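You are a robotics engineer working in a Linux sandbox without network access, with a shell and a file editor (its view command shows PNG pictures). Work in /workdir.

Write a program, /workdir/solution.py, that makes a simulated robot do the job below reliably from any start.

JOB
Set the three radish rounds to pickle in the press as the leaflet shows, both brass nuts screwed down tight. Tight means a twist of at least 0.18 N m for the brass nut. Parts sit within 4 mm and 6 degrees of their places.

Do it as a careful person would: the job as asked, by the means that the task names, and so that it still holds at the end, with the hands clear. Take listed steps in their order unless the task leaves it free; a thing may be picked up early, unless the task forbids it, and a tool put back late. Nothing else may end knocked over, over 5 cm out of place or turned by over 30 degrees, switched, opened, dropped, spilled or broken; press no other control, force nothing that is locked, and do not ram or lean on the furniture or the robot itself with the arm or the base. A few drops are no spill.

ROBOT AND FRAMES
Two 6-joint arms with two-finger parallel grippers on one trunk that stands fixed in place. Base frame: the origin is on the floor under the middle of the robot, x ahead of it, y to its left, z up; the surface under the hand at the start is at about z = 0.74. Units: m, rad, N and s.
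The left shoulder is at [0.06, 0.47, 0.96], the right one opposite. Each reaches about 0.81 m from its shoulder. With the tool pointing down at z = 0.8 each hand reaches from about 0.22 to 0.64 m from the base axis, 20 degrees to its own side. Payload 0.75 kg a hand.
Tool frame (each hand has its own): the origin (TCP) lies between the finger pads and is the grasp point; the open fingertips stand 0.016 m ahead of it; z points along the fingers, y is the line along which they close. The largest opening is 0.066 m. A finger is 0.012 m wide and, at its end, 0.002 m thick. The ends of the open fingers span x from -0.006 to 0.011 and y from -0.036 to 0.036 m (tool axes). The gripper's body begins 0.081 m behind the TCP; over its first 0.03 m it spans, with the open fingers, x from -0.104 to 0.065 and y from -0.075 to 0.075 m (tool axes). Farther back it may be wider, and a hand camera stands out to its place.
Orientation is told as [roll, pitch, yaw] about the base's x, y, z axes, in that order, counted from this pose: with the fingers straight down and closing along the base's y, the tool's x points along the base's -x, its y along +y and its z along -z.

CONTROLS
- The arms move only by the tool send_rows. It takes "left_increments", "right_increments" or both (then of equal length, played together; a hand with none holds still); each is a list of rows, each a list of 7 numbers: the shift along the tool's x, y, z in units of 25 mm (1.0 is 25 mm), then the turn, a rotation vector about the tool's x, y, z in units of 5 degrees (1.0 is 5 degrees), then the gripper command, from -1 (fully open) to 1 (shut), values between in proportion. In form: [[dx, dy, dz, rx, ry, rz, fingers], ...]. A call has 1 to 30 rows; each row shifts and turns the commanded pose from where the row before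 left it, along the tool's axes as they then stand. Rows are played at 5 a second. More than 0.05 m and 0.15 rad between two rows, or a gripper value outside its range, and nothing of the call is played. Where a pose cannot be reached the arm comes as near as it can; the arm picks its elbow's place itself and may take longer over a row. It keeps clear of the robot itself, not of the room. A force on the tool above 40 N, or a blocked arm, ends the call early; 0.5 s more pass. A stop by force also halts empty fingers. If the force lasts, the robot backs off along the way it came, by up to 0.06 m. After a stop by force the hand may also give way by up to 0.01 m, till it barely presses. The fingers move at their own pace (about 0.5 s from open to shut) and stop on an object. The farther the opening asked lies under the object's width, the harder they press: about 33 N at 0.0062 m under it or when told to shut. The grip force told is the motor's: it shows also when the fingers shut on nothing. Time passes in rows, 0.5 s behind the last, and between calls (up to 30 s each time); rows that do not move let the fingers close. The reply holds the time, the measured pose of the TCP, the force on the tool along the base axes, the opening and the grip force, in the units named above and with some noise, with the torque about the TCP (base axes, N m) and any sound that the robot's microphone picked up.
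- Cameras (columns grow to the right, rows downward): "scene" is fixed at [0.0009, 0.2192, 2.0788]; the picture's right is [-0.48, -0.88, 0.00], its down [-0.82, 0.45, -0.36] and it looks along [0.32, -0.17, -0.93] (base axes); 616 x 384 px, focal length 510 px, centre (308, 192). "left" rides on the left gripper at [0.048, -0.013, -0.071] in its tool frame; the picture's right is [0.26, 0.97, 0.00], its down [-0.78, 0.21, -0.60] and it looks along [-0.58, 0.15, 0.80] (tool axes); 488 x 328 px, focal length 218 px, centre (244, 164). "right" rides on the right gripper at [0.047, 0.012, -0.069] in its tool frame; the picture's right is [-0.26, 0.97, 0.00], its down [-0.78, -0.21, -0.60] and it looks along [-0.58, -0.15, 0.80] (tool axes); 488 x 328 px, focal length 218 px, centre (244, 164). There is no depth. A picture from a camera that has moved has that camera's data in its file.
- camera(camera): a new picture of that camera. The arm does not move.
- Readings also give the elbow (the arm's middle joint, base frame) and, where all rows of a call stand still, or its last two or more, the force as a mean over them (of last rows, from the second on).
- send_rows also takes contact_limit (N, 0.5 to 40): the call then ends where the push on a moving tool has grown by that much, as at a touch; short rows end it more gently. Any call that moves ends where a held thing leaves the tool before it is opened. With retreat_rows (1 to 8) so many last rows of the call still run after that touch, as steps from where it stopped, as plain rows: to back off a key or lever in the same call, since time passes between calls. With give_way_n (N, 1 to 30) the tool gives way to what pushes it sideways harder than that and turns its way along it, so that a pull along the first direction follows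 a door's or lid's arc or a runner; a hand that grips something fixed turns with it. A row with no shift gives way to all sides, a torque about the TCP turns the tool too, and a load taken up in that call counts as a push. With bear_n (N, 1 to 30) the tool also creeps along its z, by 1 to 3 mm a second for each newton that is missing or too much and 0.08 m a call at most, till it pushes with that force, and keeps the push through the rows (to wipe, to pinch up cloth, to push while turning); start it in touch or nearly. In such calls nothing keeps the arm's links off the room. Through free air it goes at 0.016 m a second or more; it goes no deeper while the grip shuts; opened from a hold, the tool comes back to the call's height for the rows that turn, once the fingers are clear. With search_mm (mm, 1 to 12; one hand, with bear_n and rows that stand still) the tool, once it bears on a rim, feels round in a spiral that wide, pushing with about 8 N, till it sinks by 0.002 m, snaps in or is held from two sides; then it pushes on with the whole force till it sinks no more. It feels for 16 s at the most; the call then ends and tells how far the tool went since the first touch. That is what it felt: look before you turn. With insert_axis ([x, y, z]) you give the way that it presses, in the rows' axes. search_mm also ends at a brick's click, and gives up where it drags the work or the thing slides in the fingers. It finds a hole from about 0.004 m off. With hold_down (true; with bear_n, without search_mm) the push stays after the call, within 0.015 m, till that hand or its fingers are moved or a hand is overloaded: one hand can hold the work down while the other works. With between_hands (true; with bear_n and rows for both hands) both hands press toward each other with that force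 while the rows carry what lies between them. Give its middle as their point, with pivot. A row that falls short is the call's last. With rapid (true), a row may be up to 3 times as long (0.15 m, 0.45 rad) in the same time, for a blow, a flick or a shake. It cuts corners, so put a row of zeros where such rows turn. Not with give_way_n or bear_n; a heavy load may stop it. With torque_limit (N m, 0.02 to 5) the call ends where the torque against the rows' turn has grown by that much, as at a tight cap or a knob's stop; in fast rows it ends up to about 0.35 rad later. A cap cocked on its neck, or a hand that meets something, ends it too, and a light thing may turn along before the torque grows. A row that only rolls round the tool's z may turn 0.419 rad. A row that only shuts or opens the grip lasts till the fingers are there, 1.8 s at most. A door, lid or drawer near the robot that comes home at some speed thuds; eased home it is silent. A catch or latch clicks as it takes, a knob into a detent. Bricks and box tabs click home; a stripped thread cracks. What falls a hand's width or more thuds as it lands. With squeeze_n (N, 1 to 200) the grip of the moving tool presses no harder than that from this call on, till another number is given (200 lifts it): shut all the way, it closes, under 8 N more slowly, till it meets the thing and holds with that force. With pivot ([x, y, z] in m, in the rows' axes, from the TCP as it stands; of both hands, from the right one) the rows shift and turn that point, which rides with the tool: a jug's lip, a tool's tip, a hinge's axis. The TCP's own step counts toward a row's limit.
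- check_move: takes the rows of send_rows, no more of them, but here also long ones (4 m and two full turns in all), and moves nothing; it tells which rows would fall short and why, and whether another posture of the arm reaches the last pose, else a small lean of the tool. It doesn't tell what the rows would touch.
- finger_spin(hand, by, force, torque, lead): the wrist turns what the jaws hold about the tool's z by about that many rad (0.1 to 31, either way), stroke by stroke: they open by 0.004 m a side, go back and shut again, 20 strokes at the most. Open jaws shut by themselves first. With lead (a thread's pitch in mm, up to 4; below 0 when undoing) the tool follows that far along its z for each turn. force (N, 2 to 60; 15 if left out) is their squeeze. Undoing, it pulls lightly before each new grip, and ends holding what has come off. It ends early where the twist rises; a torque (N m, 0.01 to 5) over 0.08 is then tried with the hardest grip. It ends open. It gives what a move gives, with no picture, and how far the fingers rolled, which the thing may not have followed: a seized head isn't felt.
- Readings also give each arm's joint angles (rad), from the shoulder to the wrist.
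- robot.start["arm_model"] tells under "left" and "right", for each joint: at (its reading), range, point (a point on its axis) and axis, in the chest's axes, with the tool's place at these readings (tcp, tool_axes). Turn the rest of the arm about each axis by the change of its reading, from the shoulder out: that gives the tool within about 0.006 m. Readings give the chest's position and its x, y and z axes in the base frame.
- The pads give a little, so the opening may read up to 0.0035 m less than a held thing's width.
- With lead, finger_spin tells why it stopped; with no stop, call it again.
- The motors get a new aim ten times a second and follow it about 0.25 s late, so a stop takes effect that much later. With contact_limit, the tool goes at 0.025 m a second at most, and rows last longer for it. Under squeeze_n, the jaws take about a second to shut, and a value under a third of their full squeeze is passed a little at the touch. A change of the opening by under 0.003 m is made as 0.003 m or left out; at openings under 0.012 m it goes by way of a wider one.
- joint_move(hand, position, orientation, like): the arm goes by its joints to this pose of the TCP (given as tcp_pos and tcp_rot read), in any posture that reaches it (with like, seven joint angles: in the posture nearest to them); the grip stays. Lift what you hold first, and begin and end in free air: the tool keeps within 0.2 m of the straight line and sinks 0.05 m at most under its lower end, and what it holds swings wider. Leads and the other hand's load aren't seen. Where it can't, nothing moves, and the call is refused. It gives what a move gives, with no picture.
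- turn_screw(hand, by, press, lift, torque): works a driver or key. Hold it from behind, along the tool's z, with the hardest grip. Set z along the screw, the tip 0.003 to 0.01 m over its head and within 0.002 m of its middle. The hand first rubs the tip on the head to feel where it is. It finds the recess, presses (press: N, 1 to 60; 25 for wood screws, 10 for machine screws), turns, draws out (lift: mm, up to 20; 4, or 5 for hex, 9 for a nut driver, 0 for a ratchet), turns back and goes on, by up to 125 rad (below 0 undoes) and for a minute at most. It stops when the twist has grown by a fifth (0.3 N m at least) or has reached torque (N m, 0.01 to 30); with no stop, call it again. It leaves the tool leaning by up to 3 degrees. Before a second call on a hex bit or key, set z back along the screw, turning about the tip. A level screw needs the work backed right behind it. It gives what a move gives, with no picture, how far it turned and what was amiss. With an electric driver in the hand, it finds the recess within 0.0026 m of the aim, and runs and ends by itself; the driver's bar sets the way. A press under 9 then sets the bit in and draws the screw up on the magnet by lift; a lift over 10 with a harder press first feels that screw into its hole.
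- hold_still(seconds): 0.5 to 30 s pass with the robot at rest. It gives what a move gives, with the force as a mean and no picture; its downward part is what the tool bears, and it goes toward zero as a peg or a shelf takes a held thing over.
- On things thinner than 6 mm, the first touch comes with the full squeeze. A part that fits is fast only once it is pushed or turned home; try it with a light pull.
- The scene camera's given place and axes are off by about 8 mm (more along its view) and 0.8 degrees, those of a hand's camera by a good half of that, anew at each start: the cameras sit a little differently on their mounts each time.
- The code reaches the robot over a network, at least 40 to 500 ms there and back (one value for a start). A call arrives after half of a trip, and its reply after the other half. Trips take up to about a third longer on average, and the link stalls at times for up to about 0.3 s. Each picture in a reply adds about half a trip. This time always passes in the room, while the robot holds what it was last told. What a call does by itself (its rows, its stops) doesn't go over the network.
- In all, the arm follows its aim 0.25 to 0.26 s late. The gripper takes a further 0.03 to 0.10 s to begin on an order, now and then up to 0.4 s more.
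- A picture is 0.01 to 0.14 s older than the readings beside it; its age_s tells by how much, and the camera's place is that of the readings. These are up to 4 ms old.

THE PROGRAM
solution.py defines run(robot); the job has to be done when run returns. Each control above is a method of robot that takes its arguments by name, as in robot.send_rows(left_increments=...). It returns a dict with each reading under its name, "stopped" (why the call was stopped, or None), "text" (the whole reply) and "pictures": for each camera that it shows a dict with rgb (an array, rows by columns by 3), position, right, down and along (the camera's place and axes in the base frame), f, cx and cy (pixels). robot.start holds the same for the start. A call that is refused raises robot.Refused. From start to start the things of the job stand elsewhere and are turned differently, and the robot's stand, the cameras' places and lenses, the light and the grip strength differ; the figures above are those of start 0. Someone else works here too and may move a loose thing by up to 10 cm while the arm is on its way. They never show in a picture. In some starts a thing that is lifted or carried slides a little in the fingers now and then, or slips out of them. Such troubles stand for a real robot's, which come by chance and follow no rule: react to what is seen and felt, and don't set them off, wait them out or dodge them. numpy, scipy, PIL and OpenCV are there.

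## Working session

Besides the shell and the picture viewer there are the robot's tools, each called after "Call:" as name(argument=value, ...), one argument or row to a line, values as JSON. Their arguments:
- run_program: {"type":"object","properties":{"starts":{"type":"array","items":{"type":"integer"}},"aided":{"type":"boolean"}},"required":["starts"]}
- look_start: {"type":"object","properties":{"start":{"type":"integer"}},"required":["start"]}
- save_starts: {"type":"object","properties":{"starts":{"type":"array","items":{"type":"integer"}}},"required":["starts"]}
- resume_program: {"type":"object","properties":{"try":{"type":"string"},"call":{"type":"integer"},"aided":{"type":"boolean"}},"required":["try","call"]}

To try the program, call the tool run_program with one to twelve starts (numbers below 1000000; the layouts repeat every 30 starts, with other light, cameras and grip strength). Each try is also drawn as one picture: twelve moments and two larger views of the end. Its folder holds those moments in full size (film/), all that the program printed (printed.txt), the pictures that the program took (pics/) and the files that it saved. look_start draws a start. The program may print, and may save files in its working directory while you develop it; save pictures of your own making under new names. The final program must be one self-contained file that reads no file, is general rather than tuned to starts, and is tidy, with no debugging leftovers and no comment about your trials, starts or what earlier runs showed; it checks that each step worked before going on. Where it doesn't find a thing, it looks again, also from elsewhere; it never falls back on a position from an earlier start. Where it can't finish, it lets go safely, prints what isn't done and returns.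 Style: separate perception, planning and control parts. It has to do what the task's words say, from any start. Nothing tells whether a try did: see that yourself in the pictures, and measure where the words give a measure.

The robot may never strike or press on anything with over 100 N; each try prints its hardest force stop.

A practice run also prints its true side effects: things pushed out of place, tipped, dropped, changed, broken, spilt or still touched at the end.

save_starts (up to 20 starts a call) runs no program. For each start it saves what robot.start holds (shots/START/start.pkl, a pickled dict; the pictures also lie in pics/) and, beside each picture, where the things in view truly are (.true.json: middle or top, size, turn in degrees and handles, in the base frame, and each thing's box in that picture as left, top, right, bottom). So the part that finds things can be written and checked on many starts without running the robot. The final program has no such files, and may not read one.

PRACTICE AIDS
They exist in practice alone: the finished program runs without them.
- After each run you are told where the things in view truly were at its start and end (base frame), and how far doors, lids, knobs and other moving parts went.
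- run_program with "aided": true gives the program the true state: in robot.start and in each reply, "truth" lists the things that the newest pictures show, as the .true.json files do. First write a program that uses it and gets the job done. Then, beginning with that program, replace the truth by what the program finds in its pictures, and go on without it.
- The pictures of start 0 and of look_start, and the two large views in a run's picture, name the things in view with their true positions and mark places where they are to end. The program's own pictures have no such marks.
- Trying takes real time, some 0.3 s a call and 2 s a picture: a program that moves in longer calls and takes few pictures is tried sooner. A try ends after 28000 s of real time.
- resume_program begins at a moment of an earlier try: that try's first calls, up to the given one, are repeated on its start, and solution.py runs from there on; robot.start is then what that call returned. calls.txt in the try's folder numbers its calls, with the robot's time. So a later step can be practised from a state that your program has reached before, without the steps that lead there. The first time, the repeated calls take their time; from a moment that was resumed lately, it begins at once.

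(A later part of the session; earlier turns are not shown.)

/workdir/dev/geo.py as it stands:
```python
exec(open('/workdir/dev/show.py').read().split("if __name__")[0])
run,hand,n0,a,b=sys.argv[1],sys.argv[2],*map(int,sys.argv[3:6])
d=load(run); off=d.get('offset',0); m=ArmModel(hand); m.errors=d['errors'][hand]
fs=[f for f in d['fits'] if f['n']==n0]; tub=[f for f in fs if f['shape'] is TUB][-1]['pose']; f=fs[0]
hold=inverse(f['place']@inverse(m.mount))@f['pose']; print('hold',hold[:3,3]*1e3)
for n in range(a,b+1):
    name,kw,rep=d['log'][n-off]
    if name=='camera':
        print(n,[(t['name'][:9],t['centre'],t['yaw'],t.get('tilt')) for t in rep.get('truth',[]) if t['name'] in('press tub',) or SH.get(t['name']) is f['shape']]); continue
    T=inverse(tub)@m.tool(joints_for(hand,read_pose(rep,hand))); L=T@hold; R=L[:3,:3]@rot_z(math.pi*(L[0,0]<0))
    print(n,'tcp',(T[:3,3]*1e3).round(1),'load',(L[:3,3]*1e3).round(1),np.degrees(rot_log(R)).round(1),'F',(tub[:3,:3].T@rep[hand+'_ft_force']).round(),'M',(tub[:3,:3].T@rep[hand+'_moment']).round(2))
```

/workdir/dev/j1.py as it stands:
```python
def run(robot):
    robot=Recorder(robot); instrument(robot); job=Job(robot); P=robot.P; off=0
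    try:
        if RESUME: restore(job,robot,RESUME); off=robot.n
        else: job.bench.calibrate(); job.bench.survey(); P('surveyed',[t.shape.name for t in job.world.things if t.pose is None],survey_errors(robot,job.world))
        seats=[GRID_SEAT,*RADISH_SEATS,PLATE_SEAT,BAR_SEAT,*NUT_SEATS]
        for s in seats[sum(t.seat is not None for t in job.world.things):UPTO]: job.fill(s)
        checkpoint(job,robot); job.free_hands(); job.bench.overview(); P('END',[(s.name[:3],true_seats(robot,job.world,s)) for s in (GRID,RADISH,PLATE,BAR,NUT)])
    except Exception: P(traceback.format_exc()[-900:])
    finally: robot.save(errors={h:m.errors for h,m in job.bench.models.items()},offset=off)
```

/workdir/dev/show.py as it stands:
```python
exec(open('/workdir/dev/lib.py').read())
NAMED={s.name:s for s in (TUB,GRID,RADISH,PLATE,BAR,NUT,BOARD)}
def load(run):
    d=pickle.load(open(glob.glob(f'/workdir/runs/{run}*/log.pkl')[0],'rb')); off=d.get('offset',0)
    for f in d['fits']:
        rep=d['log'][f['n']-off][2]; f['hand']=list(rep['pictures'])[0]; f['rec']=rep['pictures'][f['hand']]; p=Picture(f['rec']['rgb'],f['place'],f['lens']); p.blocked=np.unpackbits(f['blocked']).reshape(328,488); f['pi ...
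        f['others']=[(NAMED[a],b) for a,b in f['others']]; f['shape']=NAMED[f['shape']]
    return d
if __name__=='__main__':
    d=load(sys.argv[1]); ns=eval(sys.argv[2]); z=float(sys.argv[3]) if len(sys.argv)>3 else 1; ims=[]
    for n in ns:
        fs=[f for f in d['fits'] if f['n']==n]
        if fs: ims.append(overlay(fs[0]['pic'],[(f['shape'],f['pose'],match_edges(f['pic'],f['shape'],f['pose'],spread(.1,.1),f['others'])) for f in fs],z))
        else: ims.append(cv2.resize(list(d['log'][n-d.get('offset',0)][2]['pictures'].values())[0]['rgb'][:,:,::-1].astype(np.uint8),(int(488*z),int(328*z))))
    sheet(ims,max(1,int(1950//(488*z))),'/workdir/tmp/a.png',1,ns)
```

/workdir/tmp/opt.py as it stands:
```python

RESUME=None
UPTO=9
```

```bash
cd /workdir; grep -h "SEAT" runs/032_start[012]/dev.txt | sed 's/array//g' | cut -c1-150; sed -n '/^\[301 /,/^\[336 /p' runs/032_start1/dev.txt | cut -c1-120 | tail -17;  python dev/geo.py 032_start1 left 323 323 336
```

```text
[111 199s]   SEAT est [-1.7 -1.9 -1.9] true [(([-2. , -2. , 22.5]), 0)]
[108 218s]   SEAT est [ 0.2 -0.6  1.9] true [(([-1. , -0. , 22.5]), 0)]
[148 291s]   SEAT est [-3.6 -2.5  2.8] true [(([-4. , -2.1, 27. ]), 0)]
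[188 361s]   SEAT est [0.1 0.3 2.8] true [(([-3.9, -2.1, 27. ]), 0), (([-57.1,   1. ,  27. ]), 0)]
[255 485s]   SEAT est [-1.1 -0.6  3.7] true [(([-3.9, -2.1, 27. ]), 0), (([55. ,  0.9, 27. ]), 0), (([-57.1,   1. ,  27. ]), 0)]
[336 637s]   SEAT est [-1.7 -1.4 -1.7] true [(([-2.9, -2.1, 49. ]), 0)]
[417 773s]   SEAT est [ 3.4  0.2 -3.8] true [(([ 1.,  0., 90.]), 0)]
[520 994s]   SEAT est [-0.   0.3 -1.4] true [(([-108.1,    0.2,  107.2]), 0)]
[619 1204s]   SEAT est [ 3.1  0.1 -1.8] true [(([108. ,   0.8, 107.2]), 0), (([-108. ,   -0.8,  107.2]), 0)]
[226 395s]   SEAT est [-0.1 -1.3  2.5] true [(([-2. , -2. , 22.5]), 0)]
[264 464s]   SEAT est [ 2.  -1.9  3.4] true [(([ 1., -2., 27.]), 0)]
[297 512s]   SEAT est [ 0.5 -0.3  1.8] true [(([-57.,   0.,  27.]), 0), (([ 1., -2., 27.]), 0)]
[379 632s]   SEAT est [-2.7 -0.6  2.5] true [(([-57.,   0.,  27.]), 0), (([ 1., -2., 27.]), 0), (([53. , -0.1, 27. ]), 0)]
[462 773s]   SEAT est [-2.1 -1.8  0.2] true [(([-2., -1., 49.]), 0)]
[520 855s]   SEAT est [-0.1 -0.1 -1.7] true [(([ 0.,  0., 90.]), 0)]
[631 1042s]   SEAT est [ 0.8  1.  -0.8] true [(([-108. ,    1.1,  107.2]), 0)]
[765 1272s]   SEAT est [ 2.2  1.  -0.7] true [(([-108. ,    0.1,  107.2]), 0), (([108. ,  -0.1, 107.2]), 0)]
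[308 590s]    settle l 1 [ 0.8 -0.6 -1.7] 
[311 595s]    descend l 3 [ 0.2  2.2 -5.7] False
[312 596s]    fingers 0 -> 25.2 29.8
[315 599s]    fit plate 0.99/75 [-0.7 -0.8 -0.4] [ 0.1  0.8 -0.1] err [ 3.4  2.4 -1.9] yaw -0.1 tilt 0.7/1
[318 608s]    fit plate 0.96/71 [ 0.   0.  -0.2] [ 0.2  0.2 -0.2] err [ 3.8  1.7 -1.9] yaw 0.6 tilt 0.9/0
[318 608s]    fit tub 0.99/41 [1.6 1.3 1. ] [ 0.5  0.4 -0.3] err [4.3 1.9 0.6] yaw 0.6 tilt 0.6/0
[320 615s]    fit plate 1.00/71 [-0.1 -0.1 -0. ] [ 0.1 -0.  -0. ] err [ 3.6  1.2 -1.4] yaw 0.6 tilt 0.4/1
[322 618s]    settle l 2 [ 0.6 -1.1  0.4] 
[323 618s]    fit plate 1.00/70 [ 0. -0.  0.] [ 0.2 -0.   0. ] err [ 3.7  1.4 -2.2] yaw 0.6 tilt 0.6/1
[323 618s]    settle l 0 [ 0.7 -1.   0.9] 
[325 622s]    descend l 2 [ 1.  -1.8 -3.9] False
[325 622s]    descend l 0 [ 1.  -1.8 -3.9] False
[325 622s]    descend l 0 [ 1.  -1.8 -3.9] False
[326 623s]    settle l 1 [ 0.4 -3.1  1.6] 
[330 628s]    descend l 4 [ 2.9 13.2 -1.9] True
[331 629s]    fingers 31 -> 31.2 0.0
[336 637s]    fit tub 1.00/135 [-0.1 -0.1  1. ] [0.2 0.6 0.1] err [4.1 1.9 0.6] yaw 0.7 tilt 0.6/0Traceback (most recent call last):
  File "/workdir/dev/geo.py", line 4, in <module>
    fs=[f for f in d['fits'] if f['n']==n0]; tub=[f for f in fs if f['shape'] is TUB][-1]['pose']; f=fs[0]
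                                                 ~~~~~~~~~~~~~~~~~~~~~~~~~~~~~~~~~~~~^^^^
IndexError: list index out of range
```

```bash
cd /workdir; wc -l src/* dev/*; cat dev/go.sh dev/build.sh
```

```text
    16 src/00_head.py
   103 src/10_geometry.py
   174 src/20_parts.py
    87 src/21_robot.py
   237 src/30_fitting.py
   131 src/31_calibration.py
   258 src/32_survey.py
    60 src/40_poses.py
   120 src/41_room.py
    55 src/42_grips.py
   273 src/43_planner.py
   184 src/50_arm.py
   117 src/60_bench.py
   125 src/61_skills.py
   163 src/62_fitting_in.py
    77 src/70_job.py
    36 dev/base0.py
    47 dev/bot1.py
     3 dev/build.sh
    12 dev/c1.py
    16 dev/cal.py
    23 dev/d1.py
    14 dev/data.py
    36 dev/design.py
    14 dev/dims.py
     4 dev/ed.py
    71 dev/fing.py
    73 dev/fit0.py
    42 dev/fmask.py
    11 dev/geo.py
     4 dev/go.sh
     7 dev/head.py
    10 dev/j1.py
    34 dev/kin0.py
    19 dev/lay.py
    25 dev/lib.py
    28 dev/m1.py
    13 dev/m2.py
    41 dev/p1.py
    84 dev/rec.py
    16 dev/refit.py
    15 dev/s1.py
     8 dev/s2.py
    13 dev/sheet.py
    15 dev/show.py
    20 dev/sum.py
    25 dev/t1.py
    24 dev/t2.py
    42 dev/t3.py
    20 dev/t4.py
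    46 dev/t5.py
    36 dev/t6.py
    14 dev/t7.py
    12 dev/t8.py
    36 dev/tq.py
    18 dev/tq2.py
    15 dev/trace.py
     9 dev/wire.py
    29 dev/x1.py
  3260 total
#!/bin/bash
# go.sh [upto] [run call]
cd /workdir; R=None; [ -n "$2" ] && R="'/workdir/$(ls runs/$2*/cp$3.pkl)'"
printf "\nRESUME=$R\nUPTO=${1:-9}\n" > tmp/opt.py; dev/build.sh dev/rec.py tmp/opt.py dev/j1.py
#!/bin/bash
# usage: build.sh [dev file]  -> solution.py (src + optional dev tail)
cd /workdir; cat src/*.py "$@" > solution.py; python -m py_compile solution.py && wc -l solution.py
```

```bash
cd /workdir; cat src/00_head* src/10_geometry* src/20_parts* src/21_robot*
```

```text
"""Assemble the pickle press: grid, three radish rounds, plate, cross bar and two nuts.

The file has five parts: geometry, models, perception, planning and control, and the job,
which strings them together in the order of the leaflet.
"""
import contextlib
import functools
import itertools
import math
from collections import namedtuple

import cv2
import numpy as np
from scipy.spatial.transform import Rotation


# ======================================================================================
# Geometry: poses are 4 x 4 matrices, lengths are in metres
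# ======================================================================================

MM = 0.001
UP = np.array([0.0, 0.0, 1.0])
TABLE_Z = 0.74


def rot_y(a):
    c, s = math.cos(a), math.sin(a)
    return np.array([[c, 0.0, s], [0.0, 1.0, 0.0], [-s, 0.0, c]])


def rot_z(a):
    c, s = math.cos(a), math.sin(a)
    return np.array([[c, -s, 0.0], [s, c, 0.0], [0.0, 0.0, 1.0]])


def rot_exp(vector):
    return cv2.Rodrigues(np.array(vector, float))[0]


def rot_log(matrix):
    return Rotation.from_matrix(matrix).as_rotvec()


def pose(position=(0, 0, 0), rotation=np.eye(3)):
    T = np.eye(4)
    T[:3, :3], T[:3, 3] = rotation, position
    return T


def flat_pose(x, y, yaw, z=TABLE_Z):
    return pose((x, y, z), rot_z(yaw))


def turn_pose(yaw):
    return pose(rotation=rot_z(yaw))


def inverse(T):
    return pose(-T[:3, :3].T @ T[:3, 3], T[:3, :3].T)


def apply(T, points):
    return np.asarray(points) @ T[:3, :3].T + T[:3, 3]


def apply_all(poses, points):
    return points @ poses[:, :3, :3].transpose(0, 2, 1) + poses[:, None, :3, 3]


def shifted(T, offset):
    """One pose or a stack of poses, moved by one offset or a stack of offsets."""
    change = np.zeros((*np.shape(offset)[:-1], 4, 4))
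    change[..., :3, 3] = offset
    return T + change


def raised(T, height):
    return shifted(T, height * UP)


def nudged(T, step):
    """T after a shift and a rotation vector, both along its own axes."""
    return T @ pose(step[:3], rot_exp(step[3:6]))


def difference(A, B):
    """The step for which nudged(A, step) is B."""
    D = inverse(A) @ B
    return np.r_[D[:3, 3], rot_log(D[:3, :3])]


def blend(A, B, share):
    return nudged(A, share * difference(A, B))


def yaw_of(T):
    return math.atan2(T[1, 0], T[0, 0])


def tilt_of(T):
    return math.acos(min(1.0, max(-1.0, T[2, 2])))


def wrap(angle, period=2 * math.pi):
    return (angle + period / 2) % period - period / 2


def unit(vectors):
    vectors = np.asarray(vectors, float)
    return vectors / np.maximum(np.linalg.norm(vectors, axis=-1, keepdims=True), 1e-12)


def heading(angle):
    return np.array([math.cos(angle), math.sin(angle), 0.0])


def spread(shift_mm, turn_deg):
    """Covariance of a pose, along its own axes, from its standard deviations."""
    return np.diag(np.r_[np.ones(3) * shift_mm * MM, np.radians(np.ones(3) * turn_deg)] ** 2)


# ======================================================================================
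# Models: the parts (sizes in mm, origin in the middle of the underside, x lengthwise)
# ======================================================================================

# Kinds of edge: of a block, of a drum, of a patch, of one that shows only from near, and a line.
CORNER, OUTLINE, MARK, FINE_MARK, RIDGE = range(5)

# A cue, reckoned from the logarithms of the colours, is high on the thing.
CUES = {
    "blue": lambda r, g, b: np.clip(b - (r + g) / 2, -0.3, 1.0),
    "brown": lambda r, g, b: np.clip(r - g, 0.0, 0.5),
    "green": lambda r, g, b: np.clip(g - (r + b) / 2, 0.1, 0.7),
    "bright green": lambda r, g, b: np.clip(1.14 * g - 0.36 * r - 0.43 * b, 1.5, 3.0),
    "tan": lambda r, g, b: np.clip(np.minimum(r - 0.3 * g - 0.7 * b, 0.85 - 1.5 * (r - g)), 0.03, 0.5),
    "gold": lambda r, g, b: np.clip(np.minimum(0.5 * r + 0.3 * g - 0.8 * b, 3 * g - 2 * r - b), 0.2, 1.0),
    "white": lambda r, g, b: np.clip(0.3 * r + 1.2 * b, 5.0, 9.0),
    "dark": lambda r, g, b: -0.4 * (r + g) - 0.2 * b,
    "mirror": lambda r, g, b: 0 * r,
}
POST_X = 108.3
CUE_NAMES = list(CUES)
SLAB_AXES = np.array([[1, 0, 0], [0, 1, 0], [0, 0, 1], [1, 1, 0], [1, -1, 0]], float)
SLAB_AXES /= np.linalg.norm(SLAB_AXES, axis=1, keepdims=True)


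def rectangle(length, width, spacing, margin=1.5):
    """Points round a rectangle, and their outward normals."""
    points, normals = [], []
    for (nx, ny), (reach, span) in zip(((1, 0), (0, 1), (-1, 0), (0, -1)),
                                       itertools.cycle(((length, width), (width, length)))):
        run = max(span / 2 - margin, 0)
        for along in np.linspace(-run, run, 1 + round(2 * run / spacing)):
            points.append((nx * reach / 2 - ny * along, ny * reach / 2 + nx * along, 0))
            normals.append((nx, ny, 0))
    return np.array(points, float), np.array(normals, float)


def circle(diameter, count):
    normals = np.array([heading(2 * math.pi * k / count) for k in range(count)])
    return normals * diameter / 2, normals


class Shape:
    """Upright blocks and drums, with the edges by which a camera can place them."""

    def __init__(self, name, symmetry):
        self.name = name
        self.symmetry = symmetry  # turn about z that leaves it the same; 0 if it is round
        self.centres, self.slabs, self.footprints, self._edges = [], [], [], []

    def line(self, points, tangents, face, other, cue, kind, solid=-1):
        tags = np.tile([CUE_NAMES.index(cue), kind, solid], (len(points), 1))
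        columns = np.broadcast_arrays(points * MM, tangents, face, other)
        self._edges.append(np.hstack([*columns, tags]))

    def _solid(self, at, height, slabs, corners, walls, ring, cue, kind):
        at, index = np.array(at, float), len(self.centres)
        self.centres.append((at + UP * height / 2) * MM)
        self.slabs.append(np.array(slabs) * MM)
        self.footprints.append(np.vstack([corners + at, corners + at + UP * height]) * MM)
        if cue is None:
            return
        points, normals = ring
        for level, face in ((0, -UP), (height, UP)):
            self.line(points + at + UP * level, np.cross(UP, normals), face, normals, cue, kind, index)
        rise = np.arange(2.5, height - 2, 3.5)[:, None] * UP
        for k, corner in enumerate(corners):
            self.line(corner + at + rise, UP, walls[k], walls[(k + 1) % len(walls)], cue, kind, index)

    def block(self, at, length, width, height, cue=None, spacing=4):
        corners = np.array([[1, 1, 0], [-1, 1, 0], [-1, -1, 0], [1, -1, 0]]) * [length, width, 0]
        slabs = length / 2, width / 2, height / 2, length + width, length + width
        self._solid(at, height, slabs, corners / 2, circle(1, 4)[1],
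                    rectangle(length, width, spacing), cue, CORNER)

    def drum(self, at, diameter, height, cue=None):
        ring = circle(diameter, 36)
        corners = ring[0] @ rot_z(math.pi / 36).T
        slabs = np.array([diameter, diameter, height, diameter, diameter]) / 2
        self._solid(at, height, slabs, corners, ring[1], ring, cue, OUTLINE)

    def patch(self, at, ring, cue, kind=MARK):
        """The border of a level patch on the first solid; the cue falls along the ring's normals."""
        self.line(ring[0] + at, np.cross(UP, ring[1]), UP, ring[1], cue, kind, 0)

    def top_at(self, point):
        """Height of the highest broad face over a point; 0 beside the shape."""
        within = (np.abs(point - self.centres) < self.slabs[:, :3])[:, :2].all(1)
        within &= self.slabs[:, :2].min(1) > 0.008
        return max((self.centres[:, 2] + self.slabs[:, 2])[within], default=0.0)

    def finish(self):
        table = np.vstack(self._edges)
        self.point, self.tangent, self.face, self.other = np.split(table[:, :12], 4, axis=1)
        self.cue, self.kind, self.solid = table[:, 12:].astype(int).T
        self.centres, self.slabs = np.array(self.centres), np.array(self.slabs)
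        self.corners = np.vstack(self.footprints) if self.footprints else self.point
        self.size = np.r_[np.ptp(self.corners[:, :2], axis=0), self.corners[:, 2].max()]
        return self


def tub_shape():
    shape = Shape("tub", math.pi)
    shape.block((0, 0, 0), 250, 116, 14, "brown", spacing=5)
    shape.block((0, 0, 14), 171, 82, 8)
    for side in (-1, 1):
        shape.block((0, side * 43, 14), 178, 3.5, 52)
        shape.block((side * 87.3, 0, 14), 3.5, 89, 52)
        for bottom, top, diameter in ((14, 87, 18), (87, 117.3, 7)):
            shape.drum((side * POST_X, 0, bottom), diameter, top - bottom)
        shape.patch((side * POST_X, 0, 87), circle(18, 20), "mirror")
        shape.patch((side * POST_X, 0, 117.3), circle(6.1, 10), "mirror", FINE_MARK)
    points, normals = rectangle(174.2, 85.5, 4, margin=7)
    shape.line(points + UP * 65.2, np.cross(UP, normals), UP, normals, "blue", RIDGE)
    return shape.finish()


def grid_shape():
    shape = Shape("grid", math.pi)
    shape.block((0, 0, 0), 166, 78, 5, "green", spacing=3)
    for side in (-1, 1):
        shape.block((side * 28, 0, 5), 4, 72, 18, "green", spacing=3)
    points, normals = circle(5, 4)
    for bay, x, y in itertools.product((-56, 0, 56), (-13, 0, 13), (-24, -8, 8, 24)):
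        shape.patch((bay + x, y, 5), (points, -normals), "bright green", FINE_MARK)
    return shape.finish()


def radish_shape():
    shape = Shape("radish round", 0)
    shape.drum((0, 0, 0), 46, 22)
    shape.patch((0, 0, 22), circle(44.4, 48), "white")
    return shape.finish()


def plate_shape():
    shape = Shape("plate", math.pi)
    shape.block((0, 0, 0), 164, 76, 10, "tan", spacing=3)
    shape.block((0, 0, 10), 70, 26, 30, "tan", spacing=3)
    return shape.finish()


def bar_shape():
    shape = Shape("bar", math.pi)
    shape.block((0, 0, 0), 250, 32, 16, "brown", spacing=3)
    for side in (-1, 1):
        shape.patch((side * POST_X, 0, 16), circle(9.5, 16), "mirror")
    return shape.finish()


def nut_shape():
    shape = Shape("nut", 0)
    shape.drum((0, 0, 2.3), 27.7, 13.2, "gold")
    shape.patch((0, 0, 16.3), circle(8.9, 20), "dark")
    return shape.finish()


def post_shape():
    shape = Shape("post", 0)
    shape.drum((0, 0, 14), 18, 73, "mirror")
    return shape.finish()


def board_shape():
    shape = Shape("cutting board", math.pi)
    shape.block((0, 0, 0), 200, 66, 6, "blue")
    return shape.finish()


TUB, GRID, RADISH, PLATE = tub_shape(), grid_shape(), radish_shape(), plate_shape()
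BAR, NUT, POST, BOARD = bar_shape(), nut_shape(), post_shape(), board_shape()
POST_PLACES = [pose((side * POST_X * MM, 0, 0)) for side in (-1, 1)]


# ======================================================================================
# Models: the arms, the grippers and their cameras
# ======================================================================================

SIDE = {"left": -1.0, "right": 1.0}
SHOULDER = {hand: np.array([0.06, -0.47 * side, 0.96]) for hand, side in SIDE.items()}
UPPER_ARM, ELBOW_SET, FOREARM, HAND_LENGTH = 0.3, 0.06, 0.3, 0.2
POINTING_DOWN = np.diag([-1.0, 1.0, -1.0])
FULL_OPENING = 0.066
FINGERTIP = 0.016


def camera_mount(position_mm, right, along):
    right, along = unit(right), unit(along)
    down = unit(np.cross(along, right))
    return pose(np.array(position_mm) * MM, np.c_[np.cross(down, along), down, along])


CAMERA_MOUNT = {
    "left": camera_mount((48.0, -12.8, -71.6), (0.256, 0.967, 0), (-0.577, 0.153, 0.803)),
    "right": camera_mount((48.0, 12.8, -71.6), (-0.256, 0.967, 0), (-0.577, -0.153, 0.803)),
}

# Two convex hulls that cover a finger; y counts outward from its pad.
FINGER_HULLS = [
    np.array([[8, 1.5, 19.4], [-3.2, 1.5, 19.4], [26, 1.5, -55], [26, 23, -55],
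              [-16, 1.5, -55], [-16, 23, -55]]) * MM,
    np.array([[-3, 4, -15], [-2, 22, -26], [25, 2, -46], [27, 25, -46], [29, 2, -51],
              [29, 21, -70], [-29, 8, -53], [-30, 26, -66]]) * MM,
]


def forward(hand, q):
    """Pose of the tool at the six joint angles."""
    s = SIDE[hand]
    R = rot_z(s * q[0]) @ rot_y(q[1])
    position = SHOULDER[hand] + R @ [ELBOW_SET, 0.0, UPPER_ARM]
    R = R @ rot_y(q[2])
    position = position + FOREARM * R[:, 2]
    R = R @ rot_z(s * q[3]) @ rot_y(q[4]) @ rot_z(s * q[5])
    return pose(position + HAND_LENGTH * R[:, 2], R)


def wrist_of(T):
    return T[..., :3, 3] - HAND_LENGTH * T[..., :3, 2]


def joints_for(hand, T):
    """Joint angles for one pose or a stack of poses; beyond reach the arm is straight."""
    x, y, z = np.moveaxis(wrist_of(T) - SHOULDER[hand], -1, 0)
    upper, offset = math.hypot(UPPER_ARM, ELBOW_SET), math.atan2(ELBOW_SET, UPPER_ARM)
    cosine = (x * x + y * y + z * z - upper ** 2 - FOREARM ** 2) / (2 * upper * FOREARM)
    bend = np.arccos(np.clip(cosine, -1, 1))
    q1 = np.arctan2(y, x)
    q2 = (np.arctan2(np.hypot(x, y), z) - offset
          - np.arctan2(FOREARM * np.sin(bend), upper + FOREARM * np.cos(bend)))
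    q3 = bend + offset
    c1, s1, c2, s2 = np.cos(q1), np.sin(q1), np.cos(q2 + q3), np.sin(q2 + q3)
    undo = np.array([[c1 * c2, s1 * c2, -s2], [-s1, c1, 0 * c1], [c1 * s2, s1 * s2, c2]])
    M = np.moveaxis(undo, (0, 1), (-2, -1)) @ T[..., :3, :3]
    q4 = np.arctan2(M[..., 1, 2], M[..., 0, 2])
    q5 = np.arccos(np.clip(M[..., 2, 2], -1, 1))
    q6 = np.arctan2(M[..., 2, 1], -M[..., 2, 0])
    s = SIDE[hand]
    return np.stack([s * q1, q2, q3, s * q4, q5, s * q6], axis=-1)


def read_pose(reply, hand):
    turn = Rotation.from_euler("xyz", reply[hand + "_tcp_rot"]).as_matrix()
    return pose(reply[hand + "_tcp_pos"], turn @ POINTING_DOWN)


def finger_shape(opening):
    """Three edges of each finger that stand against the background, in the tool frame."""
    shape = Shape("fingers", 0)
    run = np.linspace(3, 32, 14)[:, None]
    for side in (-1, 1):
        pad = side * (opening / MM / 2 + 1.57)
        front, back = np.array([7.83, pad - side * 0.75, 19.4]), np.array([-3.18, pad, 19.4])
        for points, way, outward in (
                (front + run * [0.243, side * 0.299, -1], (0.243, side * 0.299, -1), (1, side, 0.3)),
                (back + run * [-0.172, 0, -1], (-0.172, 0, -1), (-1, -side, 0.3)),
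                (back + np.linspace(2, 9, 6)[:, None] * [1, 0, 0], (1, 0, 0), (0, -side, 1))):
            shape.line(points, unit(way), -UP, unit(outward), "dark", MARK)
    return shape.finish()
```

```bash
cd /workdir; cat src/50_arm* src/61_skills*
```

```text
# ======================================================================================
# Control: a soft arm with friction in its joints
# ======================================================================================

class Setback(Exception):
    """A step did not go as planned; it can be tried afresh."""


class Arm:
    """Moves one tool to true poses, making up for joint offsets, sag and friction."""

    TOUCH = 4.5  # an upward force beyond this is not the joints' friction

    def __init__(self, robot, hand):
        self.robot, self.hand, self.model = robot, hand, ArmModel(hand)
        self.trim = np.zeros(6)  # what the joints have lately lacked in free air
        self.fingers, self.shot = -1.0, None
        self.load = self.hold = None  # the thing in the fingers, and its pose along the tool's axes
        self._read(robot.start)
        self.command = read_pose(robot.start, hand)

    def _call(self, control, **arguments):
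        try:
            self._read(control(**arguments))
        except self.robot.Refused as refusal:
            self._anchor()
            raise Setback(f"the {self.hand} arm refused a move ({refusal})") from None

    def _read(self, reply):
        self.reply = reply
        self.joints = joints_for(self.hand, read_pose(reply, self.hand))
        self.opening = reply[self.hand + "_opening"]
        self.borne, self.twist = reply[self.hand + "_ft_force"][2], reply[self.hand + "_moment"][2]

    @property
    def true_joints(self):
        return self.joints + self.model.offsets

    @property
    def tool(self):
        return self.model.tool(self.joints)

    def _anchor(self):
        """After a stop the robot holds the arm where it stands, and goes on from there."""
        self.command = self._aim(self.true_joints, 0)

    def _aim(self, wanted, way):
        """The command that brings the joints to these true angles, as they move this way."""
        reach = np.linalg.norm((wrist_of(forward(self.hand, wanted)) - SHOULDER[self.hand])[:2])
        sag = np.array([0, 42 * reach, 8, 0, 0, 0]) * 1e-3
        friction = np.array([4, 23 * reach, 5.5, 1, 1, 3.5]) * 1e-3
        aim = wanted - self.model.offsets - sag + way * friction + self.trim
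        aim[2] = max(aim[2], 0.3)
        return forward(self.hand, aim)

    def _play(self, commands, **options):
        rows = []
        for target in commands:
            step = difference(self.command, target)
            count = max(1, math.ceil(np.linalg.norm(step[:3]) / 0.048),
                        math.ceil(np.linalg.norm(step[3:]) / 0.145))
            start = self.command
            for k in range(1, count + 1):
                waypoint = blend(start, target, k / count)
                step = difference(self.command, waypoint)
                rows.append([*map(float, step[:3] / 0.025), *map(float, np.degrees(step[3:]) / 5),
                             self.fingers])
                self.command = waypoint
        for first in range(0, len(rows), 30):
            self._call(self.robot.send_rows, **{self.hand + "_increments": rows[first:first + 30]}, **options)
            if self.reply["stopped"] or "out of reach" in self.reply["text"]:
                self._anchor()
                raise Setback(f"the {self.hand} arm stopped short ({self.reply['stopped']})")

    def press(self, path):
        """Aim through true joint angles, whatever holds the arm back; tells which way each went."""
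        previous, way, commands = self.true_joints, np.zeros(6), []
        for wanted in path:
            change = np.where(np.abs(wanted - previous) > 1.5e-3, wanted - previous, 0.0)
            way, previous = np.where(change != 0, np.sign(change), way), previous + change
            commands.append(self._aim(wanted, way))
        self._play(commands)
        return way

    def follow(self, path):
        """Go through true joint angles in free air, and learn from what the joints lack at the end."""
        way = self.press(path)
        lack = np.clip(path[-1] - self.true_joints, -0.015, 0.015)
        self.trim = np.clip(self.trim + np.where(way == 0, 0.2, 0.35) * lack, -0.02, 0.02)

    def move(self, goal, pace=0.015):
        self.follow(straight_path(self.hand, self.tool, goal, pace))

    def push(self, goal, pace=0.015, start=None):
        self.press(straight_path(self.hand, self.tool if start is None else start, goal, pace))

    def nudge(self, goal):
        """A short step. The big joints stick, so the smaller ones do their last millimetres."""
        now, wanted = self.true_joints, joints_for(self.hand, goal)
        if abs(wanted[0] - now[0]) < 0.0035:
            wanted[0] = now[0]
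        kept = np.r_[wanted[0], now[1:]]
        lever = (wrist_of(forward(self.hand, kept + 1e-4 * np.eye(6)[2]))
                 - wrist_of(forward(self.hand, kept))) / 1e-4
        gap = wrist_of(goal) - wrist_of(forward(self.hand, kept))
        bend = gap[2] / lever[2] if abs(gap[2]) > 0.0015 else 0.0
        if np.linalg.norm(gap - bend * lever) < 0.0025 and abs(gap[2]) < 0.007:
            wanted[1:3] = now[1:3] + [0, bend]
        wrist = wrist_of(forward(self.hand, wanted))
        across = (goal[:2, 3] - wrist[:2]) / HAND_LENGTH
        axis = np.r_[across, -math.sqrt(1 - across @ across)]
        R = rot_exp(np.cross(goal[:3, 2], axis)) @ goal[:3, :3]
        wanted = joints_for(self.hand, pose(wrist + HAND_LENGTH * axis, R))
        self.follow([now + 0.7 * (wanted - now), wanted])

    def miss(self, goal):
        """How far the tool is off sideways, in height and in its turn about the vertical."""
        gap = self.tool[:3, 3] - goal[:3, 3]
        return np.linalg.norm(gap[:2]), gap[2], rot_log(self.tool[:3, :3] @ goal[:3, :3].T)[2]

    def settle(self, goal, within, height=0.003, turn=0.012, rounds=6):
        for _ in range(rounds):
            aside, above, twist = self.miss(goal)
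            if aside < within and abs(above) < height and abs(twist) < turn:
                break
            self.nudge(goal)

    def descend(self, goal, stride=0.008):
        """Down till something bears the tool, and no farther than goal; tells whether it met it."""
        level = self.tool[2, 3]
        while level > goal[2, 3]:
            start = raised(self.tool, min(level - self.tool[2, 3], 0))
            level = max(level - stride, goal[2, 3])
            self.push(raised(goal, level - goal[2, 3]), 0.005, start)
            if self.borne > self.TOUCH or self.tool[2, 3] - level > 0.014:
                self.relax()
                return True
        return False

    def relax(self):
        """Take the command back to where the tool is, so that it no longer pushes."""
        rest = self._aim(self.true_joints, 0)
        self._play([blend(self.command, rest, share) for share in (0.5, 1.0)])

    def jump(self, goal):
        """Go by the robot's own joint move, which also sets the command anew."""
        aim = joints_for(self.hand, goal) - self.model.offsets
        command = forward(self.hand, aim)
        angles = Rotation.from_matrix(command[:3, :3] @ POINTING_DOWN).as_euler("xyz")
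        self._call(self.robot.joint_move, hand=self.hand, position=command[:3, 3].tolist(),
                   orientation=angles.tolist(), like=np.insert(aim, 2, 0.0).tolist())
        self.command, self.trim = command, np.zeros(6)

    def roll(self, angle, pace=0.4, **options):
        """Turn the hand clockwise about its own axis; tells whether it was stopped."""
        count, before = math.ceil(abs(angle) / pace), self.rolled
        rows = [[0.0] * 5 + [math.degrees(angle / count) / 5, self.fingers]] * count
        self._call(self.robot.send_rows, **{self.hand + "_increments": rows}, **options)
        stopped = bool(self.reply["stopped"])
        self.command = self.command @ turn_pose(self.rolled - before if stopped else angle)
        return stopped

    @property
    def rolled(self):
        """How far the hand stands clockwise of the middle of its range."""
        return SIDE[self.hand] * self.joints[5]

    def set_fingers(self, opening, **options):
        fingers = float(np.clip(1 - 2 * opening / FULL_OPENING, -1, 1))
        if fingers != self.fingers:
            self.fingers = fingers
            self._play([self.command], **options)

    def shoot(self):
        record = self.robot.camera(camera=self.hand)["pictures"][self.hand]
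        joints = joints_for(self.hand, told_place(record) @ inverse(CAMERA_MOUNT[self.hand]))
        self.shot = Shot(self.hand, record["rgb"], told_lens(record), joints, self.opening)
        return self.shot

    def blank_picture(self):
        """The camera's lens and what the fingers now cover, for planning a view."""
        return self.model.picture(self.shot._replace(opening=self.opening))


# ======================================================================================
# Control: carrying, sliding and drawing things
# ======================================================================================

def approach(bench, arm, thing, local, clearance):
    """Bring the open hand over its pose along the thing's axes, by sight; returns that pose."""
    arm.set_fingers(FULL_OPENING)
    bench.look(arm, thing, raised(upright(thing.pose) @ local, clearance))
    hover = within_reach(arm.model, raised(upright(thing.pose) @ local, clearance))
    bench.travel(arm, hover)
    arm.settle(hover, 0.003, 0.005, 0.03)
    bench.look_again(arm, thing)
    return upright(thing.pose) @ local


def grasp(arm, goal, grips, opening):
    """Go down round the thing and close on it."""
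    arm.set_fingers(opening)
    arm.settle(raised(goal, arm.miss(goal)[1]), 0.002, 0.005)
    arm.descend(goal, stride=0.012)
    if arm.miss(goal)[1] > 0.008:
        raise Setback("the fingers came down on something")
    arm.set_fingers(0.0, squeeze_n=grips.squeeze)
    if abs(arm.opening - grips.width) > 0.005:
        raise Setback("the fingers did not close on the part")


def rise(arm, height):
    """Straight up, as far as the reach allows; a push that the arm has built up is let go first."""
    arm.relax()
    arm.move(within_reach(arm.model, raised(arm.tool, height)), 0.01)


def back_off(bench, arm):
    """Up into free air, and find out whether the load is still there."""
    rise(arm, 0.06)
    if arm.load and arm.opening < 0.4 * GRIPS[arm.load.shape].width:
        lost, arm.load = arm.load, None
        lost.pose = arm.tool @ arm.hold
        bench.world.lay_flat(lost)
    if not arm.load:
        arm.set_fingers(FULL_OPENING)


def depth_of(shape, grip):
    """How far the fingertips reach below the thing's top."""
    return shape.size[2] - apply(grip, [0, 0, FINGERTIP])[2] + 0.004


def pick(bench, carry):
    thing, arm = carry.thing, bench.use(carry.hand)
    thing.pose = thing.pose @ carry.turn
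    goal = approach(bench, arm, thing, carry.grip, depth_of(thing.shape, carry.grip) + 0.012)
    grasp(arm, goal, GRIPS[thing.shape], carry.opening)
    arm.load, arm.hold = thing, inverse(arm.tool) @ thing.pose
    arm.hold[1, 3] = inverse(carry.grip)[1, 3]
    rise(arm, 0.025)
    bench.picture(arm, widths=(1.0, 2.5))
    return arm


def release(arm, gap):
    """Open a little; tells how far the fingers have to rise to be clear of the thing."""
    thing, depth = arm.load, depth_of(arm.load.shape, inverse(arm.hold))
    thing.pose, arm.load = arm.tool @ arm.hold, None
    arm.set_fingers(GRIPS[thing.shape].width + gap)
    return depth


def put_down(bench, arm, target):
    thing = arm.load
    bench.travel(arm, raised(target @ inverse(arm.hold), 0.03))
    bench.picture(arm)
    goal = target @ inverse(arm.hold)
    arm.move(raised(goal, 0.012))
    arm.descend(raised(goal, -0.016))
    rise(arm, release(arm, 0.014) + 0.03)
    arm.set_fingers(FULL_OPENING)
    thing.stopovers += 1
    bench.world.lay_flat(thing)
    bench.locate(bench.picture(arm), thing, resting_doubt(thing.shape, 4, 3))


def slide(bench, plan):
    """Press shut fingertips on the thing and take it along."""
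    thing, arm = plan.thing, bench.use(plan.hand)
    press = approach(bench, arm, thing, inverse(upright(thing.pose)) @ plan.press, 0.02)
    arm.set_fingers(0.0, squeeze_n=200)
    arm.descend(raised(press, -0.016))
    press = arm.tool
    arm.push(raised(press, -0.011))
    haul(arm, raised(press, -0.011), plan.shift)
    thing.pose = shifted(thing.pose, (arm.tool - press)[:3, 3] * [1, 1, 0])
    rise(arm, 0.05)


def haul(arm, start, shift):
    """Draw something along the table; the aim leads by as much as friction needs."""
    goal, aim = shifted(start, shift), start
    for _ in range(6):
        rest = (goal - arm.tool)[:3, 3] * [1, 1, 0]
        if rest @ unit(shift) < 0.003 or np.linalg.norm((aim - arm.tool)[:2, 3]) > 0.06:
            break
        arm.push(shifted(aim, rest), 0.008, aim)
        aim = shifted(aim, rest)
    arm.relax()


def drag(bench, plan):
    """Take the tub by a post and draw it along."""
    tub, arm = bench.world.tub, bench.use(plan.hand)
    local = plan.post @ plan.grip
    goal = approach(bench, arm, tub, local, depth_of(TUB, local) + 0.012)
    grasp(arm, goal, GRIPS[POST], GRIPS[POST].width + 0.016)
    start = arm.tool
    haul(arm, start, plan.shift)
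    post = (tub.pose @ plan.post + arm.tool - start)[:2, 3]
    along = unit(post - (tub.pose @ inverse(plan.post))[:2, 3]) * np.sign(plan.post[0, 3])
    bench.world.place(tub, flat_pose(*(post - along * plan.post[0, 3]), math.atan2(*along[::-1])))
    arm.set_fingers(GRIPS[POST].width + 0.016)
    rise(arm, depth_of(TUB, local) + 0.03)
    arm.set_fingers(FULL_OPENING)
    bench.locate(bench.picture(arm), tub, resting_doubt(TUB, 8, 5))
```

```bash
cd /workdir; cat src/62_* src/70_*
```

```text
# ======================================================================================
# Control: putting parts in their seats
# ======================================================================================

STUD_TIP, THREAD_LENGTH = 0.012, 0.008  # above a seated nut: the stud's tip, and its first thread
STROKE = 1.5 * math.pi
TIGHT = 0.18


def line_up(bench, arm, local, height, focus):
    """Hold the load so high over its pose along the tub's axes, by sight; returns the tool's goal."""
    tub = bench.world.tub

    def goal():
        return tub.pose @ local @ inverse(arm.hold)

    bench.look(arm, tub, raised(goal(), height), focus)
    bench.travel(arm, raised(goal(), height + 0.004))
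    for _ in range(2):
        bench.look_again(arm, tub, 0.5)
        arm.settle(raised(goal(), height), 0.001, turn=0.007)
    return goal()


def wiggle(arm, radius):
    """Bear down lightly and go round in small circles, twisting to and fro."""
    start, turns = arm.tool, np.linspace(0, 4 * math.pi, 25)[1:]
    swell = np.sin(turns / 4) ** 2
    path = [pose(start[:3, 3] + size * radius * heading(angle) - 0.006 * UP,
                 rot_z(size * radius * 5 * math.sin(2.5 * angle)) @ start[:3, :3])
            for angle, size in zip(turns, np.sqrt(swell))]
    arm.press(joints_for(arm.hand, np.array(path)))
    arm.relax()


def lower_in(arm, goal):
    """Down onto the seat; a part that catches on an edge is worked free."""
    for radius in (0.004, 0.007, None):
        if arm.descend(raised(goal, 0.008)) and radius:
            wiggle(arm, radius)
    if arm.miss(goal)[1] < 0.014:
        arm.settle(raised(goal, arm.miss(goal)[1]), 0.001, 0.01, rounds=3)
        arm.descend(raised(goal, -0.016), stride=0.006)
    if arm.miss(goal)[1] > 0.006:
        raise Setback(f"the {arm.load.shape.name} does not go in")


def leave(bench, arm, seat, gap):
    """Let go of the load in its seat and see where it has come to lie."""
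    thing, tub = arm.load, bench.world.tub
    rise(arm, release(arm, gap) + seat.entry + 0.01)
    arm.set_fingers(FULL_OPENING)
    thing.seat = inverse(tub.pose) @ thing.pose
    picture = bench.look(arm, tub, arm.tool, seat.pose)
    bench.locate(picture, thing, spread(2, 2))
    thing.seat = inverse(tub.pose) @ thing.pose


def put_in_tub(bench, arm, seat, local):
    lower_in(arm, line_up(bench, arm, local, seat.entry + 0.007, local))
    leave(bench, arm, seat, 0.005)


def probes(step, rings):
    """Offsets to try in turn: none at first, then round ever wider rings."""
    yield from (np.zeros(3), np.zeros(3))
    for ring in range(1, rings + 1):
        yield from circle(2 * ring * step, 6 * ring)[0]


def hole_heights(bench, arm):
    """How far the two holes of the held bar stand above the tops of the studs, by sight."""
    bench.picture(arm, widths=(1.0, 2.5))
    bar = inverse(bench.world.tub.pose) @ arm.load.pose
    return [(bar @ post)[2, 3] - TUB.size[2] for post in POST_PLACES]


def put_on_posts(bench, arm, seat, local):
    """The bar is tipped a little, so that the hole between the fingers takes its stud first."""
    tub, hole = bench.world.tub, POST_PLACES[0]

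    def goal(tip=0.0, swing=0.0):
        turn = pose(rotation=rot_z(swing) @ rot_y(-tip))
        return tub.pose @ local @ hole @ turn @ inverse(hole) @ inverse(arm.hold)

    line_up(bench, arm, inverse(tub.pose) @ goal(0.025) @ arm.hold, seat.entry + 0.005,
            raised(local @ hole, seat.entry))
    for offset in probes(0.002, 2):
        arm.settle(raised(shifted(goal(0.025), offset), seat.entry + 0.005), 0.001, turn=0.005)
        arm.descend(raised(shifted(goal(0.025), offset), seat.entry - 0.013), stride=0.006)
        if hole_heights(bench, arm)[0] < -0.005:
            break
        rise(arm, 0.008)
    else:
        raise Setback("the bar does not go on the first post")
    bench.world.place(tub, shifted(tub.pose, (arm.load.pose @ hole - tub.pose @ local @ hole)[:3, 3] * [1, 1, 0]))
    for swing in (0, 0, 1, -1, 2, -2, 3, -3):
        arm.descend(raised(goal(0.0, 0.009 * swing), seat.entry - 0.013), stride=0.004)
        arm.push(raised(goal(0.0, 0.009 * swing), seat.entry - 0.013), 0.003)
        if hole_heights(bench, arm)[1] < -0.005:
            break
        arm.settle(raised(goal(0.05, 0.009 * swing), seat.entry - 0.008), 0.002, turn=0.005)
    else:
        raise Setback("the bar does not go on the second post")
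    arm.descend(raised(goal(), -0.012), stride=0.006)
    leave(bench, arm, seat, 0.014)


def find_stud(arm, goal):
    """Tap round the goal till the nut sinks onto the tip of its stud."""
    heights = []
    for offset in [*probes(0.003, 2), np.zeros(3)]:
        arm.settle(raised(shifted(goal, offset), STUD_TIP + 0.004), 0.001, 0.002)
        arm.descend(shifted(goal, offset), stride=0.005)
        heights.append(arm.miss(goal)[1])
        if 0.003 < heights[-1] < max(max(heights) - 0.003, THREAD_LENGTH + 0.001):
            return
        rise(arm, 0.008)
    raise Setback("the nut does not go on its stud")


def regrip(arm, axis, squeeze, on_pad=0.0):
    """Let go of the nut, turn the hand back and take hold again, so far along the pads."""
    arm.set_fingers(GRIPS[NUT].width + 0.012)
    arm.roll(-STROKE / 2 - arm.rolled)
    goal = pose(axis, tool_turn(yaw_of(arm.tool) + math.pi)) @ pose((-on_pad, 0, 0))
    arm.settle(goal, 0.0015, 0.0015, rounds=4)
    arm.set_fingers(0.0, squeeze_n=squeeze)
    if abs(arm.opening - GRIPS[NUT].width) > 0.004:
        raise Setback("the nut is not between the fingers")


def wring(arm):
    """Turn in small steps till the pads slip; tells the twist that the nut has held against."""
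    start, twists, held = arm.tool, [], 0.0
    while len(twists) < 14 and held < 1.8 * TIGHT and arm.miss(start)[0] < 0.003:
        arm.roll(0.025)
        twists.append(arm.twist)
        held = max(held, sum(twists[-3:]) / 3)
    return held


def run_down(arm, level):
    """Spin the nut with a grip that slips before the tub would turn, then tighten it."""
    axis, twists = np.r_[arm.tool[:2, 3], level], []
    for _ in range(18):
        if arm.roll(STROKE / 2 - arm.rolled, pace=0.17, torque_limit=0.1):
            regrip(arm, axis, 200, PINCH[0])
            twists.append(wring(arm))
            if max(twists) > (1.8 - 0.2 * len(twists)) * TIGHT and twists[-1] > TIGHT:
                return
        else:
            axis[:2] = (axis[:2] + arm.tool[:2, 3]) / 2
        regrip(arm, axis, 15)
    raise Setback("the nut does not get tight")


def screw_on(bench, arm, seat, local):
    find_stud(arm, line_up(bench, arm, local, STUD_TIP + 0.005, raised(local, seat.entry)))
    run_down(arm, arm.tool[2, 3] - THREAD_LENGTH + 0.002)
    leave(bench, arm, seat, 0.012)


# ======================================================================================
# The job
# ======================================================================================

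class Job:
    FITTINGS = {GRID: put_in_tub, RADISH: put_in_tub, PLATE: put_in_tub, BAR: put_on_posts, NUT: screw_on}

    def __init__(self, robot):
        self.bench = Bench(robot)
        self.world = self.bench.world
        self.planner = Planner(self.world, self.bench.models)

    def perform(self, move):
        bench = self.bench
        if isinstance(move, Slide):
            slide(bench, move)
            bench.survey()
        elif isinstance(move, Drag):
            drag(bench, move)
        elif move.seat is None:
            put_down(bench, pick(bench, move), move.target)
        else:
            local = inverse(self.world.tub.pose) @ move.target
            self.FITTINGS[move.seat.shape](bench, pick(bench, move), move.seat, local)

    def free_hands(self):
        """Go up into free air, put down what is still held, and park."""
        bench = self.bench
        for hand, arm in bench.arms.items():
            if hand not in bench.parked:
                back_off(bench, arm)
                if arm.load:
                    put_down(bench, arm, self.planner.rest_for(arm))
        bench.park(*SIDE)

    def recover(self, why):
        for _ in range(4):
            print(f"Starting the step afresh: {why}.")
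            try:
                self.free_hands()
                return self.bench.survey()
            except Setback as setback:
                why = setback
        raise why

    def fill(self, seat):
        for _ in range(20):
            move = self.world.tub.pose is not None and self.planner.next_move(seat)
            try:
                if not move:
                    raise Setback(f"no way is seen to get {seat.name}")
                self.perform(move)
                if isinstance(move, Carry) and move.seat:
                    return
            except Setback as why:
                self.recover(why)
        raise Setback("it failed too often")

    def do(self):
        steps = [GRID_SEAT, *RADISH_SEATS, PLATE_SEAT, BAR_SEAT, *NUT_SEATS]
        try:
            self.bench.calibrate()
            self.bench.survey()
            while steps:
                self.fill(steps[0])
                steps.pop(0)
            print("The press is loaded and both nuts are tight.")
        except Setback as why:
            print(f"Stopping, since {why}. Not done: {'; '.join(seat.name for seat in steps)}.")
        with contextlib.suppress(Setback):
            self.free_hands()


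def run(robot):
    Job(robot).do()
```

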